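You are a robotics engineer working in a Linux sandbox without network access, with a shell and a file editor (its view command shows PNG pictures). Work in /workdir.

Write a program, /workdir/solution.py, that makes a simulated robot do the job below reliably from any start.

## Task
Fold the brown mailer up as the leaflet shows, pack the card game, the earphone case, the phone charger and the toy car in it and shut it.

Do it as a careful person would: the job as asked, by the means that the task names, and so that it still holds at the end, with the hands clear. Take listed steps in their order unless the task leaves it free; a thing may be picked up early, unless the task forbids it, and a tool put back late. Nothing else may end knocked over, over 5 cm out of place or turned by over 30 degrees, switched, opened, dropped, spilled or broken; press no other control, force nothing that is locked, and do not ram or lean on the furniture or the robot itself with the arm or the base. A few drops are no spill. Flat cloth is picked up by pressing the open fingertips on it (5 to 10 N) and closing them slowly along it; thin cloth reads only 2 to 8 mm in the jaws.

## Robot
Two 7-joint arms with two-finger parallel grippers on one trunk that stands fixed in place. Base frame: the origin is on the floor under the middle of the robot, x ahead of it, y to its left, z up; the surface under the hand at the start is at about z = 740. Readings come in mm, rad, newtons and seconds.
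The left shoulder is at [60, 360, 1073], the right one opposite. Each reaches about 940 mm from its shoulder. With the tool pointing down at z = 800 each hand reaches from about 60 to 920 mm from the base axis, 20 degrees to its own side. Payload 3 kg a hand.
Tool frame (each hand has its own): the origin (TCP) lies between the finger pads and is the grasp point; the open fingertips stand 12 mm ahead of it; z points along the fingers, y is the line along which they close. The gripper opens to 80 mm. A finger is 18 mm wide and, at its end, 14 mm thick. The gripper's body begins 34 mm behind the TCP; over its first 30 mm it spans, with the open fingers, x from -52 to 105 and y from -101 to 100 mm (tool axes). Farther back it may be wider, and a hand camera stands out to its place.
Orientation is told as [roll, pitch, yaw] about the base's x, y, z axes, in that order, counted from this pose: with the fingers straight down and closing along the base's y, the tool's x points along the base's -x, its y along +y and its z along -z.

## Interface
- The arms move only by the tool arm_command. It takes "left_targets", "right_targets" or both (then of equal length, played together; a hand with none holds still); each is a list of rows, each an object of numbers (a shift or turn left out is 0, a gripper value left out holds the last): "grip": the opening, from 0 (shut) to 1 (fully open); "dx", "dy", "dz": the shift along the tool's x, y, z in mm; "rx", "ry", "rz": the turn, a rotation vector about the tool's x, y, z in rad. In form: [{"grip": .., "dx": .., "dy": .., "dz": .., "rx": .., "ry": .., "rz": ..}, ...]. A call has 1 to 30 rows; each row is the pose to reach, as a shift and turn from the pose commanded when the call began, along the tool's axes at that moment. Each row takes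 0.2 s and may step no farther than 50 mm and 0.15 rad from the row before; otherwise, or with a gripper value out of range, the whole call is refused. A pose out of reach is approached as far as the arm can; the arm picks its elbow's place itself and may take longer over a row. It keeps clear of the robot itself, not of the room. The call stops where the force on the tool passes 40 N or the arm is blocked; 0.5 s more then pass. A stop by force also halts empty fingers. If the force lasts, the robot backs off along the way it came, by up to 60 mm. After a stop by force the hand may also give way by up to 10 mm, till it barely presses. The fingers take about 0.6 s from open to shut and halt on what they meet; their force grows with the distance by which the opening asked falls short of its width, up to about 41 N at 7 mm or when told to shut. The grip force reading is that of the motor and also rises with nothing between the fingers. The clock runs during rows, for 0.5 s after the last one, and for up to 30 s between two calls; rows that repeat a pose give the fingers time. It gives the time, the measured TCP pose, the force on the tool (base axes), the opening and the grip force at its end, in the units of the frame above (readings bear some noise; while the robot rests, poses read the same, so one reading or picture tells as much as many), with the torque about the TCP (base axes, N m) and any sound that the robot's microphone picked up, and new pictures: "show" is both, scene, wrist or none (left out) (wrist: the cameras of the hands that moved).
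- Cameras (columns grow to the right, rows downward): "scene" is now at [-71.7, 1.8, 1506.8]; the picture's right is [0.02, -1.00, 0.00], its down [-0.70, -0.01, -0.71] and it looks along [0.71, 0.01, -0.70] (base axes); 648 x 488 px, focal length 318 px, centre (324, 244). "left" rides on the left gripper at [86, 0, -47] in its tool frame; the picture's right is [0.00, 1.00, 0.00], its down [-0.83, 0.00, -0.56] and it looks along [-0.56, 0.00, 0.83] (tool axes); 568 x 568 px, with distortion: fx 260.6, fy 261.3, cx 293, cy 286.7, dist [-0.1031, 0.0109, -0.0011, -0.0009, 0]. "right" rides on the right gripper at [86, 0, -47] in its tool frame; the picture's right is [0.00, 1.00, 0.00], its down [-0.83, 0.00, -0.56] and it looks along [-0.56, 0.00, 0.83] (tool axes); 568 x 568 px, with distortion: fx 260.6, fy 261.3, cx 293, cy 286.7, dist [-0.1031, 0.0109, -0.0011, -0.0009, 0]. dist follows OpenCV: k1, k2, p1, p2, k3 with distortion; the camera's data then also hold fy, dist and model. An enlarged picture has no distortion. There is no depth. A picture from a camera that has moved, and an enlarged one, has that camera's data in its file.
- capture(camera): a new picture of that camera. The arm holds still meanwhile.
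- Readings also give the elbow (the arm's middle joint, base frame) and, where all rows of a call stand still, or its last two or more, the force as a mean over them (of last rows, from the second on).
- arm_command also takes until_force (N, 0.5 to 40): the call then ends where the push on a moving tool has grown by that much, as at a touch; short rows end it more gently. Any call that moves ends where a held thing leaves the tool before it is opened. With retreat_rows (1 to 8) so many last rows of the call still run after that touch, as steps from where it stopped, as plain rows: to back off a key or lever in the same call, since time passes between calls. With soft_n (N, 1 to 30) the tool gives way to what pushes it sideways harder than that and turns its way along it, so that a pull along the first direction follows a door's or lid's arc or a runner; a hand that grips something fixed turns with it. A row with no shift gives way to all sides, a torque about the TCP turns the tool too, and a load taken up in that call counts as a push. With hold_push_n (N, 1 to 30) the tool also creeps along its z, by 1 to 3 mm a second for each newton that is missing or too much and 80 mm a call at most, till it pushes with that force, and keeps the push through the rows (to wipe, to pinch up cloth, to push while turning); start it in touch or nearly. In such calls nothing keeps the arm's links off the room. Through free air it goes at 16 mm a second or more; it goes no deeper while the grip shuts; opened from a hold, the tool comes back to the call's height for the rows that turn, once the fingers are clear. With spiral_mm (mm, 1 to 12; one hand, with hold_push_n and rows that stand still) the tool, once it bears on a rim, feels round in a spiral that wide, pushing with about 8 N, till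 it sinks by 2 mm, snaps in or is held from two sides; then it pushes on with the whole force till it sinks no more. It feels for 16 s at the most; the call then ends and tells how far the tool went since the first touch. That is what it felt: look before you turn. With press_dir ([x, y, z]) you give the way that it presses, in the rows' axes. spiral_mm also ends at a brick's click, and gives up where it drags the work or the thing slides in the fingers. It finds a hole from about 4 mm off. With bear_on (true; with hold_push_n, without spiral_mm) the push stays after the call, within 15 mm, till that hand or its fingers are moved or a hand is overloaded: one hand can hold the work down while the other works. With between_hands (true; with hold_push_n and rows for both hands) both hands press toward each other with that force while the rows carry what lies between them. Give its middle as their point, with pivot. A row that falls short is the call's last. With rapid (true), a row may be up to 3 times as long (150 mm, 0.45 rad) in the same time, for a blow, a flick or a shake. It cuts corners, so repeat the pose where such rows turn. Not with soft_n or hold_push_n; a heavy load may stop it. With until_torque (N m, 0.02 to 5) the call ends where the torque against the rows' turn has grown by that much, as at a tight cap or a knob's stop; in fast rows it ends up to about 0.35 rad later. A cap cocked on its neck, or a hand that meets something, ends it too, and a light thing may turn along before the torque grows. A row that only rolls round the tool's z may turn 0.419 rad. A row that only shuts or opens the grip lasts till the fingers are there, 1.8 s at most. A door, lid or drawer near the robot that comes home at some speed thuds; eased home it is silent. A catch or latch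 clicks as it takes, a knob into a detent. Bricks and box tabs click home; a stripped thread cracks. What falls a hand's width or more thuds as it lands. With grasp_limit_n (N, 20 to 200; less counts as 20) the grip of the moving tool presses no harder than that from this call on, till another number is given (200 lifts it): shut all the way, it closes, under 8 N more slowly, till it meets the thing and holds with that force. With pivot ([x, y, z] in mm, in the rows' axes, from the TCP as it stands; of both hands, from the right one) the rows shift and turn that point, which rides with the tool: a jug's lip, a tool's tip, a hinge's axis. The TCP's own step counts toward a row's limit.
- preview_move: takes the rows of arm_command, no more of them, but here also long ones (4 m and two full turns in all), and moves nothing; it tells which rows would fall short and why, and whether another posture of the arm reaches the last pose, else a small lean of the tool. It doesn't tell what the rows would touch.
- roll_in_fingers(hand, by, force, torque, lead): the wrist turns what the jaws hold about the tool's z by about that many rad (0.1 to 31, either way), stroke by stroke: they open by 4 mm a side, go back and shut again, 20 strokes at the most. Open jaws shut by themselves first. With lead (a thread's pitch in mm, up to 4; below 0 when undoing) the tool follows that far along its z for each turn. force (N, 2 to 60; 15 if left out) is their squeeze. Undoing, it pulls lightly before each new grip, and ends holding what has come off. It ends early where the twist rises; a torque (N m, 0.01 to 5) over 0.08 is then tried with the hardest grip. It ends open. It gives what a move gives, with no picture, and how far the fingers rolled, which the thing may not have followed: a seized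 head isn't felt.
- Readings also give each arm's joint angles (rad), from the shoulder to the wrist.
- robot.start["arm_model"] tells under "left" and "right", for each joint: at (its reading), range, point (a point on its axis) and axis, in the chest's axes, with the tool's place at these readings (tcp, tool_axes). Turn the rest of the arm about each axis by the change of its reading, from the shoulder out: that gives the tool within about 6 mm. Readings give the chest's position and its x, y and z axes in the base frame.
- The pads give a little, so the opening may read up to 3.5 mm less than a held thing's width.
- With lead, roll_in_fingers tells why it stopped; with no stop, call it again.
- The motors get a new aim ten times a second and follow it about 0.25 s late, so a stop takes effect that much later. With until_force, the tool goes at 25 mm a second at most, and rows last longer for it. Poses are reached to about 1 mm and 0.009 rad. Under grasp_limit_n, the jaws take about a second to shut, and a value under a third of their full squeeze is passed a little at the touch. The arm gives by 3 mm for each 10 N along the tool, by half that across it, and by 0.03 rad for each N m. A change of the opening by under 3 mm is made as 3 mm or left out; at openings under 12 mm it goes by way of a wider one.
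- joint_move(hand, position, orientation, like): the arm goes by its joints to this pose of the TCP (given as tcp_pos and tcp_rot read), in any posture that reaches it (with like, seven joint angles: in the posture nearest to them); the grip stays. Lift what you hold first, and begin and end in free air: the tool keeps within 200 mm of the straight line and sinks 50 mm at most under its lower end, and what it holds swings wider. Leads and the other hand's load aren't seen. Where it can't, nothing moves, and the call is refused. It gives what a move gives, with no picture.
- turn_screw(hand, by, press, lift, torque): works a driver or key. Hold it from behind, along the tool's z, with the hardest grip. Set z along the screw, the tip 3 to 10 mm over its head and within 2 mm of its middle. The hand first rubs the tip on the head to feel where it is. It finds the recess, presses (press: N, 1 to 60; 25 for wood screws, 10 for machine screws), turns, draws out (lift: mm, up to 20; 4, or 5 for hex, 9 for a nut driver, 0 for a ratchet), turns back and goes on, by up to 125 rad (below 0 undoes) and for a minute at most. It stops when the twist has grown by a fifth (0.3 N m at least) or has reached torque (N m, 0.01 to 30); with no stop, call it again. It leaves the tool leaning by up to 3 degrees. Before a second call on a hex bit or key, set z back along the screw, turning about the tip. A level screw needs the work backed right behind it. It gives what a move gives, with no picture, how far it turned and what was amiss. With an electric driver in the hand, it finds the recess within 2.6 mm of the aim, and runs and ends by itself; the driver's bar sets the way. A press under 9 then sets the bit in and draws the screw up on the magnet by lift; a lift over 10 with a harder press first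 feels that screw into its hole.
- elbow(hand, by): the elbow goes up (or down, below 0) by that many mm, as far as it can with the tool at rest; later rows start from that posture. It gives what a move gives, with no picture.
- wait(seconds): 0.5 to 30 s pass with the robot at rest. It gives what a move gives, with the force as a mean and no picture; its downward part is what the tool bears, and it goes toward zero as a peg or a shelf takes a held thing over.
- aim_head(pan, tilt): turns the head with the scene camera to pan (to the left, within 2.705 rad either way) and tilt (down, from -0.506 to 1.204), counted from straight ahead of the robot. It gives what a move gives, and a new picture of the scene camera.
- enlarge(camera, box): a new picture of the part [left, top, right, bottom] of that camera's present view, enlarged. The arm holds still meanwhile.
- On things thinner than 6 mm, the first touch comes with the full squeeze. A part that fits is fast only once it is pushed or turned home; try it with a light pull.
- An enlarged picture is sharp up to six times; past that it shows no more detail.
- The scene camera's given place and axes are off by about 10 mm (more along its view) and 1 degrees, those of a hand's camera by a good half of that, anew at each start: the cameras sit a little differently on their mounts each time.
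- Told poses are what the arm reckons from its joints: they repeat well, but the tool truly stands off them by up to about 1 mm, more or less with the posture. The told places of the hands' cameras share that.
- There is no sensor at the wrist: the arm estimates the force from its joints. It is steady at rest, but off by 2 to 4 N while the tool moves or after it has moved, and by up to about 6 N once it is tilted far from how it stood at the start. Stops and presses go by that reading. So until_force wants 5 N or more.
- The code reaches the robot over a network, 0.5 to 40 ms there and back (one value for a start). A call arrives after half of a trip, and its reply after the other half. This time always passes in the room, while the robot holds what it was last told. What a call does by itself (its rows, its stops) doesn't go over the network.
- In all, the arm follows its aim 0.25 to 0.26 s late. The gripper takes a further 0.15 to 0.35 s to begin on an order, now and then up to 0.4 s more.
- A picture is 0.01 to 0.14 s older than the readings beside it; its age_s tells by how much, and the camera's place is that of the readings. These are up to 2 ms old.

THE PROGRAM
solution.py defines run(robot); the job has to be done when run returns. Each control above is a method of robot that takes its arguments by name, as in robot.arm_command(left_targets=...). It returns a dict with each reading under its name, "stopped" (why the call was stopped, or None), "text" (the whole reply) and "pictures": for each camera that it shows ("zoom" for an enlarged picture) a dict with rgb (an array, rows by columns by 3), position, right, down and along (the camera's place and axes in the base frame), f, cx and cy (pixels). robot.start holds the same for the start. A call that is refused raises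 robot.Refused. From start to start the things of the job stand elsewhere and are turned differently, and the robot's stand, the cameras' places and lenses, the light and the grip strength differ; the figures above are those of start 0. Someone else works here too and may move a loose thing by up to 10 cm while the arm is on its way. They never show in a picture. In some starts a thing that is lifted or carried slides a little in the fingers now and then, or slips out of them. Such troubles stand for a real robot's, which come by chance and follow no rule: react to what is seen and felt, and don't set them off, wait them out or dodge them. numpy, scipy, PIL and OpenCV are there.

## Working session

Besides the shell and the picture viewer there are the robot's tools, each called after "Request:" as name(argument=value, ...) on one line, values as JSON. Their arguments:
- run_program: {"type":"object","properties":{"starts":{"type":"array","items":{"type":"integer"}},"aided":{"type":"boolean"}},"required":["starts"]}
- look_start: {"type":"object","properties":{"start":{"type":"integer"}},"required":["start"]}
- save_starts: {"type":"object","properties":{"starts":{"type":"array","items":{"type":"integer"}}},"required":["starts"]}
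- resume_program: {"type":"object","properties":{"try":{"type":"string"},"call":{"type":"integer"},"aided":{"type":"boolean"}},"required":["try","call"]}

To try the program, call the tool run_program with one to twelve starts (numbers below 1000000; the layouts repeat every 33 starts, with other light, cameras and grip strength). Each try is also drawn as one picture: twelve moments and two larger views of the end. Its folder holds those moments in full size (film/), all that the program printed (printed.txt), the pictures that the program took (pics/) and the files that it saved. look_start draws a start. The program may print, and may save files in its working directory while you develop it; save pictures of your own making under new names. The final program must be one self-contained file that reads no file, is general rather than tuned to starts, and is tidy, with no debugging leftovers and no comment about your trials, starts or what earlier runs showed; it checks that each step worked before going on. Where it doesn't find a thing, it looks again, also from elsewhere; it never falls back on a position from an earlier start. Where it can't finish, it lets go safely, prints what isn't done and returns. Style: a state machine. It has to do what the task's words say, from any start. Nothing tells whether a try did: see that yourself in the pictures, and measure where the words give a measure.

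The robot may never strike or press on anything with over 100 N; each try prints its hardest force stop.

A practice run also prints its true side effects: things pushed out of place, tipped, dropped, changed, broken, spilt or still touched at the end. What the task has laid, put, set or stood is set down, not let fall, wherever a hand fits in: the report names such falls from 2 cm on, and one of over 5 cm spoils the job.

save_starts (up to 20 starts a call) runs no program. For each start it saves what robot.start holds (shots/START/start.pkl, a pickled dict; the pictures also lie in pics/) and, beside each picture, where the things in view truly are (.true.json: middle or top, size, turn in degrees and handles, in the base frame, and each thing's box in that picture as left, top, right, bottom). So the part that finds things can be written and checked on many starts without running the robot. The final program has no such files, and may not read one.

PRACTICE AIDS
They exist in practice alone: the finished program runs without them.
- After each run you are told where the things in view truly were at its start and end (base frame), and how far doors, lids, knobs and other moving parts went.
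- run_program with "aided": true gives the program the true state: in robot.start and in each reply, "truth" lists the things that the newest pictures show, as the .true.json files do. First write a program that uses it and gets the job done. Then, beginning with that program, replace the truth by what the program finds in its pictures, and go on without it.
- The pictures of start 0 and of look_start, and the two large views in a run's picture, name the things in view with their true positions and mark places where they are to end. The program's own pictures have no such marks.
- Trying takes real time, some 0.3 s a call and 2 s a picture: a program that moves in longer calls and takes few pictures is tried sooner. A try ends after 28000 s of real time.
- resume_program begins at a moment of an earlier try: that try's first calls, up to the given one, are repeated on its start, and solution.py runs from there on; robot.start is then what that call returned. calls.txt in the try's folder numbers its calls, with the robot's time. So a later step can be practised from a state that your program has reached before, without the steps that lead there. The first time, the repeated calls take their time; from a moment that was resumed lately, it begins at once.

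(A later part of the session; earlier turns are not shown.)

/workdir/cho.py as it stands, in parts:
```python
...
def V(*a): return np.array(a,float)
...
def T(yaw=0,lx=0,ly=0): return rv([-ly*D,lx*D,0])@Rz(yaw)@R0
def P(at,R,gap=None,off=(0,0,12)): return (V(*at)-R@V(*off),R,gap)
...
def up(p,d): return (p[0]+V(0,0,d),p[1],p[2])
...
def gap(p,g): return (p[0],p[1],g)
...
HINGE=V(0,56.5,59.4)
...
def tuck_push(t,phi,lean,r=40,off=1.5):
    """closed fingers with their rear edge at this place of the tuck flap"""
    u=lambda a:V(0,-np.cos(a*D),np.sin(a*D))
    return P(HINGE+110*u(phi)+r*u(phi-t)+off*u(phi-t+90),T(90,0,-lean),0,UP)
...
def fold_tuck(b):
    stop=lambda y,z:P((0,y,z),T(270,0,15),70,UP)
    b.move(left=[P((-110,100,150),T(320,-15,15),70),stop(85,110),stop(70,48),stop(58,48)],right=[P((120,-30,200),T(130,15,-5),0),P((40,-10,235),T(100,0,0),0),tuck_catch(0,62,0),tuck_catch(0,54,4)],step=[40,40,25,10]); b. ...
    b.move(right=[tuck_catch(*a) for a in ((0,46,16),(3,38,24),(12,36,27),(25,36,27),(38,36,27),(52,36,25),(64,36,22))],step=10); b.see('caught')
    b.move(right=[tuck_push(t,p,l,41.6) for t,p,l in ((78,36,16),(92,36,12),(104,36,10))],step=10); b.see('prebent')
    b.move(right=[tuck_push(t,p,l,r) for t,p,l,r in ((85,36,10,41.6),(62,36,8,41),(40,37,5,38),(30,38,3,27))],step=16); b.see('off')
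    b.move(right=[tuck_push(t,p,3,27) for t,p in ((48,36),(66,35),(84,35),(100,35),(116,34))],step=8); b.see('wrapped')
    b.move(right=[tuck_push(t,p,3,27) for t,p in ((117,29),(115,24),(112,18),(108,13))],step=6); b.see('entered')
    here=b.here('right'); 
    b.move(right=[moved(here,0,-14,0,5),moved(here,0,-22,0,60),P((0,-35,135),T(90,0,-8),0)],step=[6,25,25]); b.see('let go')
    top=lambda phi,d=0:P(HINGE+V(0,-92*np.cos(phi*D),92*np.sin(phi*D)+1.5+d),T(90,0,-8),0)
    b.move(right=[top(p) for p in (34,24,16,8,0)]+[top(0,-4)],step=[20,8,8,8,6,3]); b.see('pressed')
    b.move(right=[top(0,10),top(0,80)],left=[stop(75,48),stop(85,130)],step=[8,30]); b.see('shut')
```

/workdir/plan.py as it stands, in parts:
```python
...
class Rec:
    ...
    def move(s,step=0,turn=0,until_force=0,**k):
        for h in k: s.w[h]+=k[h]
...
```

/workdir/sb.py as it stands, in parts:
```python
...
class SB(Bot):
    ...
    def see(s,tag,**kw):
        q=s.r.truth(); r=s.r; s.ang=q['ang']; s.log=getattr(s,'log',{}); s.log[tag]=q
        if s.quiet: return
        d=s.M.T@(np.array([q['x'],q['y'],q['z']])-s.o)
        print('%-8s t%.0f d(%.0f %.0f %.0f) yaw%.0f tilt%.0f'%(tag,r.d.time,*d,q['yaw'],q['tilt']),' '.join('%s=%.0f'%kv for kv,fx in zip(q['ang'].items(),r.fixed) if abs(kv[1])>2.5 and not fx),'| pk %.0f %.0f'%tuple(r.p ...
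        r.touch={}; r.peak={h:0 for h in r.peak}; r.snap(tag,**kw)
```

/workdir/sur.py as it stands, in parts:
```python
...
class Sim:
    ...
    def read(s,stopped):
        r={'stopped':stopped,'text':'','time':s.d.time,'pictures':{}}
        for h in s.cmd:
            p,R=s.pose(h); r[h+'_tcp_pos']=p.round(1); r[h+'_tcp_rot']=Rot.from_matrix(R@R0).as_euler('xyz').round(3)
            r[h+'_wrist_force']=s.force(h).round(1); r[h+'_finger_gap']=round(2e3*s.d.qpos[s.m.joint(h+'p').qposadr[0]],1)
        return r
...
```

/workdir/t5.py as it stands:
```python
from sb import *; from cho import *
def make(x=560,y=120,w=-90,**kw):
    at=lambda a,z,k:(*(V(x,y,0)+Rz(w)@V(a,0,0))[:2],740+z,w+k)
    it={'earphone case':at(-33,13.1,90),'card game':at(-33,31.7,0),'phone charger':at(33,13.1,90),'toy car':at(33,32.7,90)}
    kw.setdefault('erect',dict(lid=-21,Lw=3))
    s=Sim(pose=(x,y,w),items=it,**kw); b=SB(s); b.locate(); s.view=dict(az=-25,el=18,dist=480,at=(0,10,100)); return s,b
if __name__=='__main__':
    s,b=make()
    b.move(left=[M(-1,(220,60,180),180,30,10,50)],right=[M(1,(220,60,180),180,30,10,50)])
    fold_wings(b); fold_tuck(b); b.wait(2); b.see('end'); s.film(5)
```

View /workdir/pics/m.png

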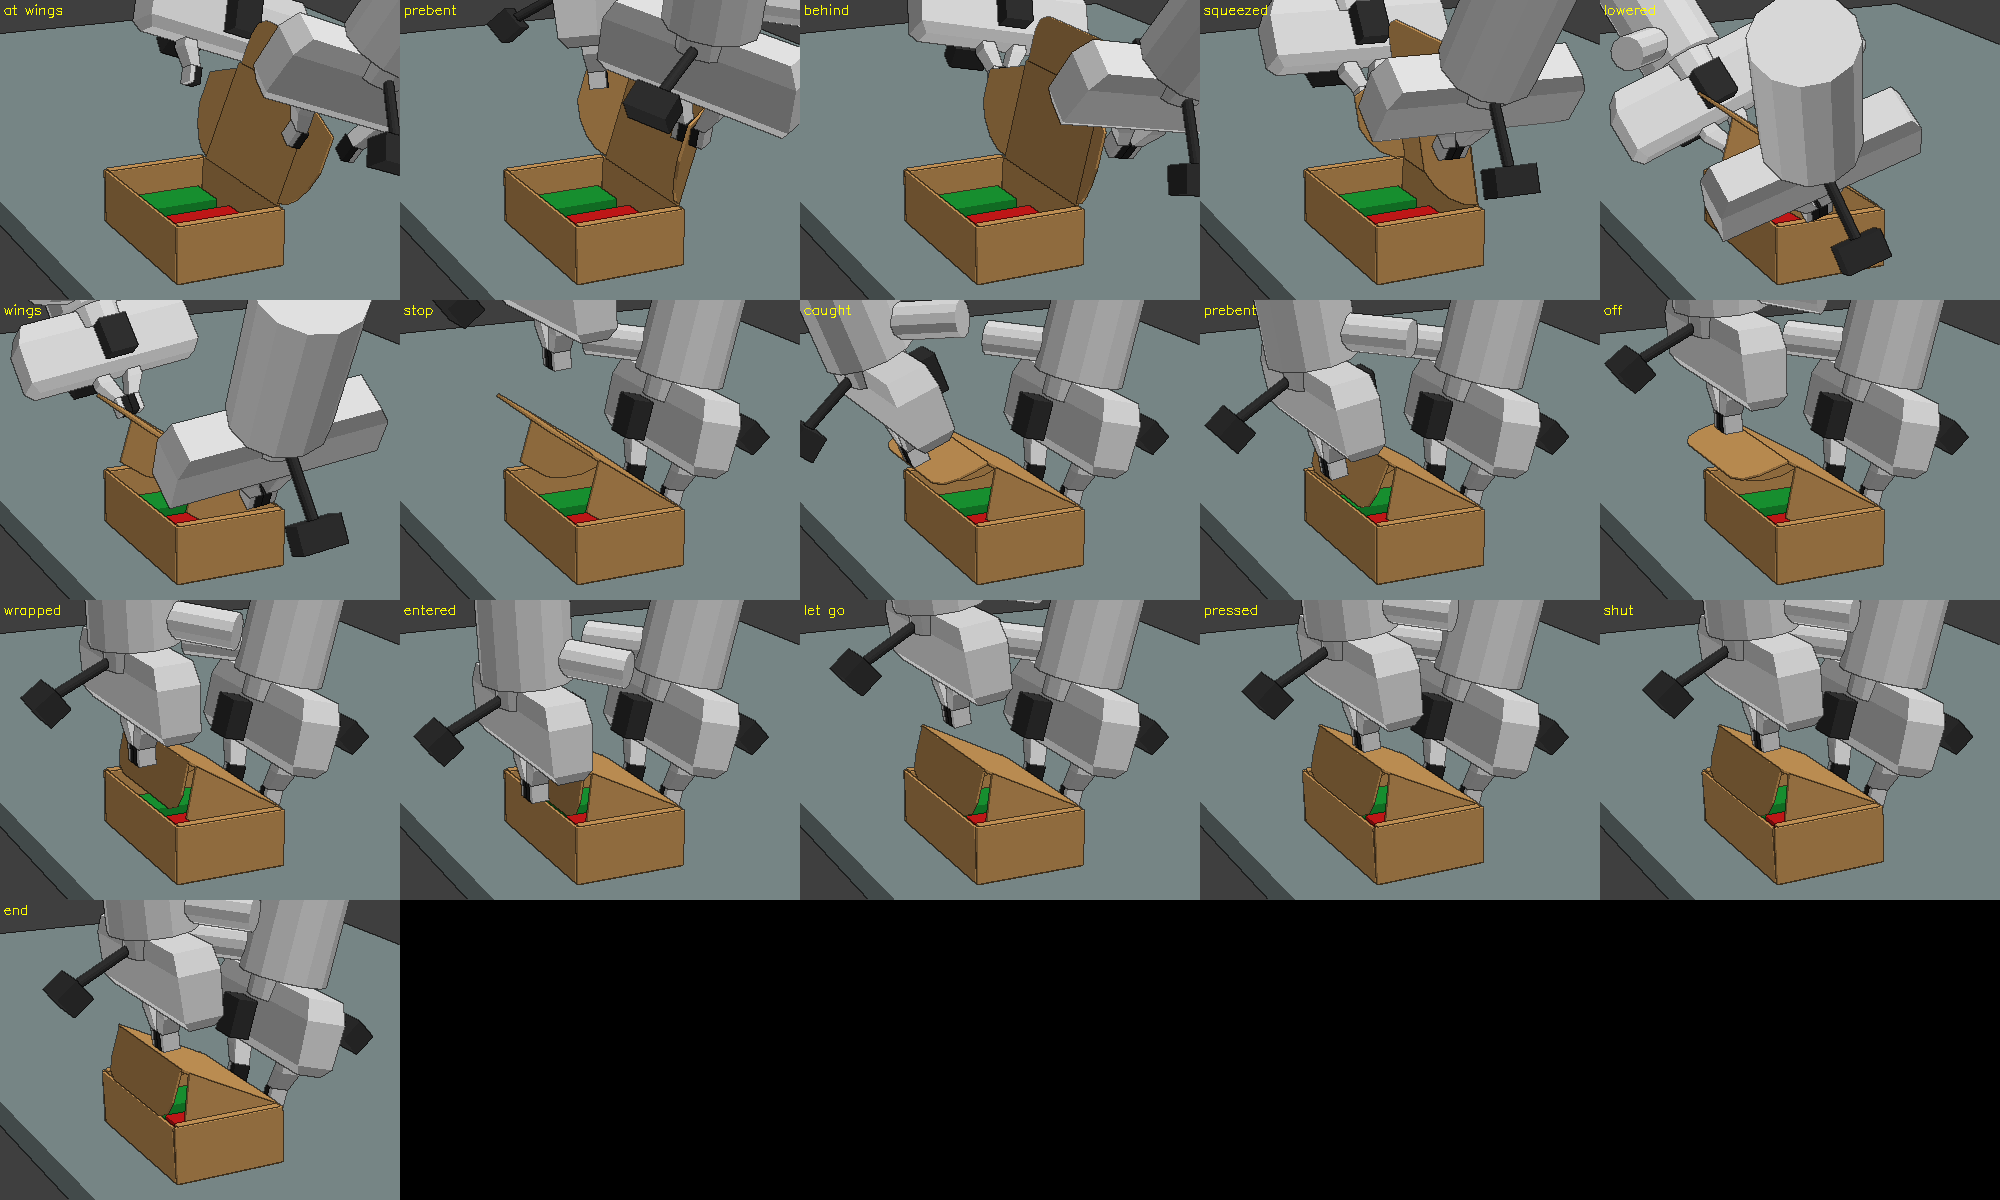

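```bash
cd /workdir; python - <<'E'
s=open('cho.py').read()
i=s.index("    b.move(right=[tuck_push(t,p,l,r) for t,p,l,r in ((85,36")
s=s[:i]+'''    b.move(right=[tuck_push(t,p,l,r) for t,p,l,r in ((85,36,10,41.6),(62,36,8,41),(36,37,5,40))],step=16)
    b.move(right=[P((0,-62,150),T(100,0,-5),30),P((0,-45,165),T(140),60),up(straddle(46,38,grow=6),30)],left=[stop(75,60),P((-60,110,130),T(290,-10,15)),P((-150,130,150),T(320,-10,15))]); b.see('off')
    shut_lid(b)
def straddle(t,phi,r=29,l=77,grow=0):
    """open jaws over the lid's front corner: one fingertip on the tuck flap, one on the lid"""
    u=lambda a:V(0,-np.cos(a*D),np.sin(a*D))
    a=HINGE+110*u(phi)+r*u(phi-t)+1.5*u(phi-t+90); c=HINGE+l*u(phi)+1.5*u(phi+90); d=c-a
    return P((a+c)/2,T(180,0,-np.arctan2(d[2],d[1])/D),np.linalg.norm(d)+grow)
def shut_lid(b):
    b.move(right=[straddle(t,p) for t,p in ((46,40),(50,35),(64,34),(78,34),(90,34),(100,34),(109,34),(118,34),(118,34),(118,34))],step=[15]+[4]*9); b.see('wrapped')
    b.move(right=[straddle(t,p) for t,p in ((118,29),(118,23),(116,17))],step=5); b.see('entered')
    top=lambda phi,d=0:P(HINGE+V(0,-92*np.cos(phi*D),92*np.sin(phi*D)+1.5+d),T(180,0,0),0)
    here=b.here('right')
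    b.move(right=[up(gap(here,50),4)]*2+[up(gap(here,50),45),top(34)],step=20); b.see('let go')
    b.move(right=[top(p) for p in (24,16,8,0)]+[top(0,-4)],step=[8,8,8,6,3]); b.see('pressed')
    b.move(right=[top(0,10),top(0,80)],step=[8,30]); b.see('shut')
'''
open('cho.py','w').write(s)
E
python t5.py
```

```text
at wings t5 d(-0 -0 1) yaw-90 tilt0 lid=-21 Lw=3 | pk 0 0
prebent  t9 d(-0 0 2) yaw-90 tilt0 lid=-18 Lw=46 Rw=46 | pk 4 4
behind   t13 d(-0 -0 2) yaw-90 tilt0 lid=-14 Lw=20 Rw=20 | pk 3 3
squeezed t15 d(-0 -1 1) yaw-90 tilt0 lid=8 Lw=94 Rw=94 | pk 4 4
lowered  t18 d(-0 -0 1) yaw-90 tilt0 lid=53 Lw=94 Rw=94 | pk 11 11 R.box>tuck:1 L.box>tuck:1
wings    t20 d(-0 -0 1) yaw-90 tilt0 lid=54 Lw=88 Rw=88 | pk 5 5 L.box>tuck:1 R.box>tuck:1
stop     t25 d(-0 -0 1) yaw-90 tilt0 lid=54 Lw=88 Rw=88 | pk 0 0
caught   t29 d(-0 1 1) yaw-90 tilt0 lid=59 tuck=51 Lw=88 Rw=88 | pk 3 9
prebent  t30 d(-0 1 2) yaw-90 tilt0 lid=59 tuck=97 Lw=88 Rw=88 | pk 4 6
off      t35 d(-0 1 1) yaw-90 tilt0 lid=58 tuck=47 Lw=88 Rw=88 | pk 3 4
wrapped  t38 d(-0 16 1) yaw-90 tilt0 lid=62 tuck=78 Lw=88 Rw=88 | pk 0 6
entered  t40 d(-0 16 1) yaw-90 tilt0 lid=76 tuck=76 Lw=88 Rw=88 | pk 0 5
let go   t42 d(-0 19 1) yaw-90 tilt0 lid=77 tuck=47 Lw=88 Rw=88 | pk 0 3
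pressed  t45 d(-0 19 1) yaw-90 tilt0 lid=88 tuck=23 Lw=88 Rw=88 | pk 0 17
shut     t47 d(-0 19 1) yaw-90 tilt0 lid=87 tuck=30 Lw=88 Rw=88 | pk 0 18
end      t49 d(-0 19 1) yaw-90 tilt0 lid=87 tuck=30 Lw=88 Rw=88 | pk 0 0
```

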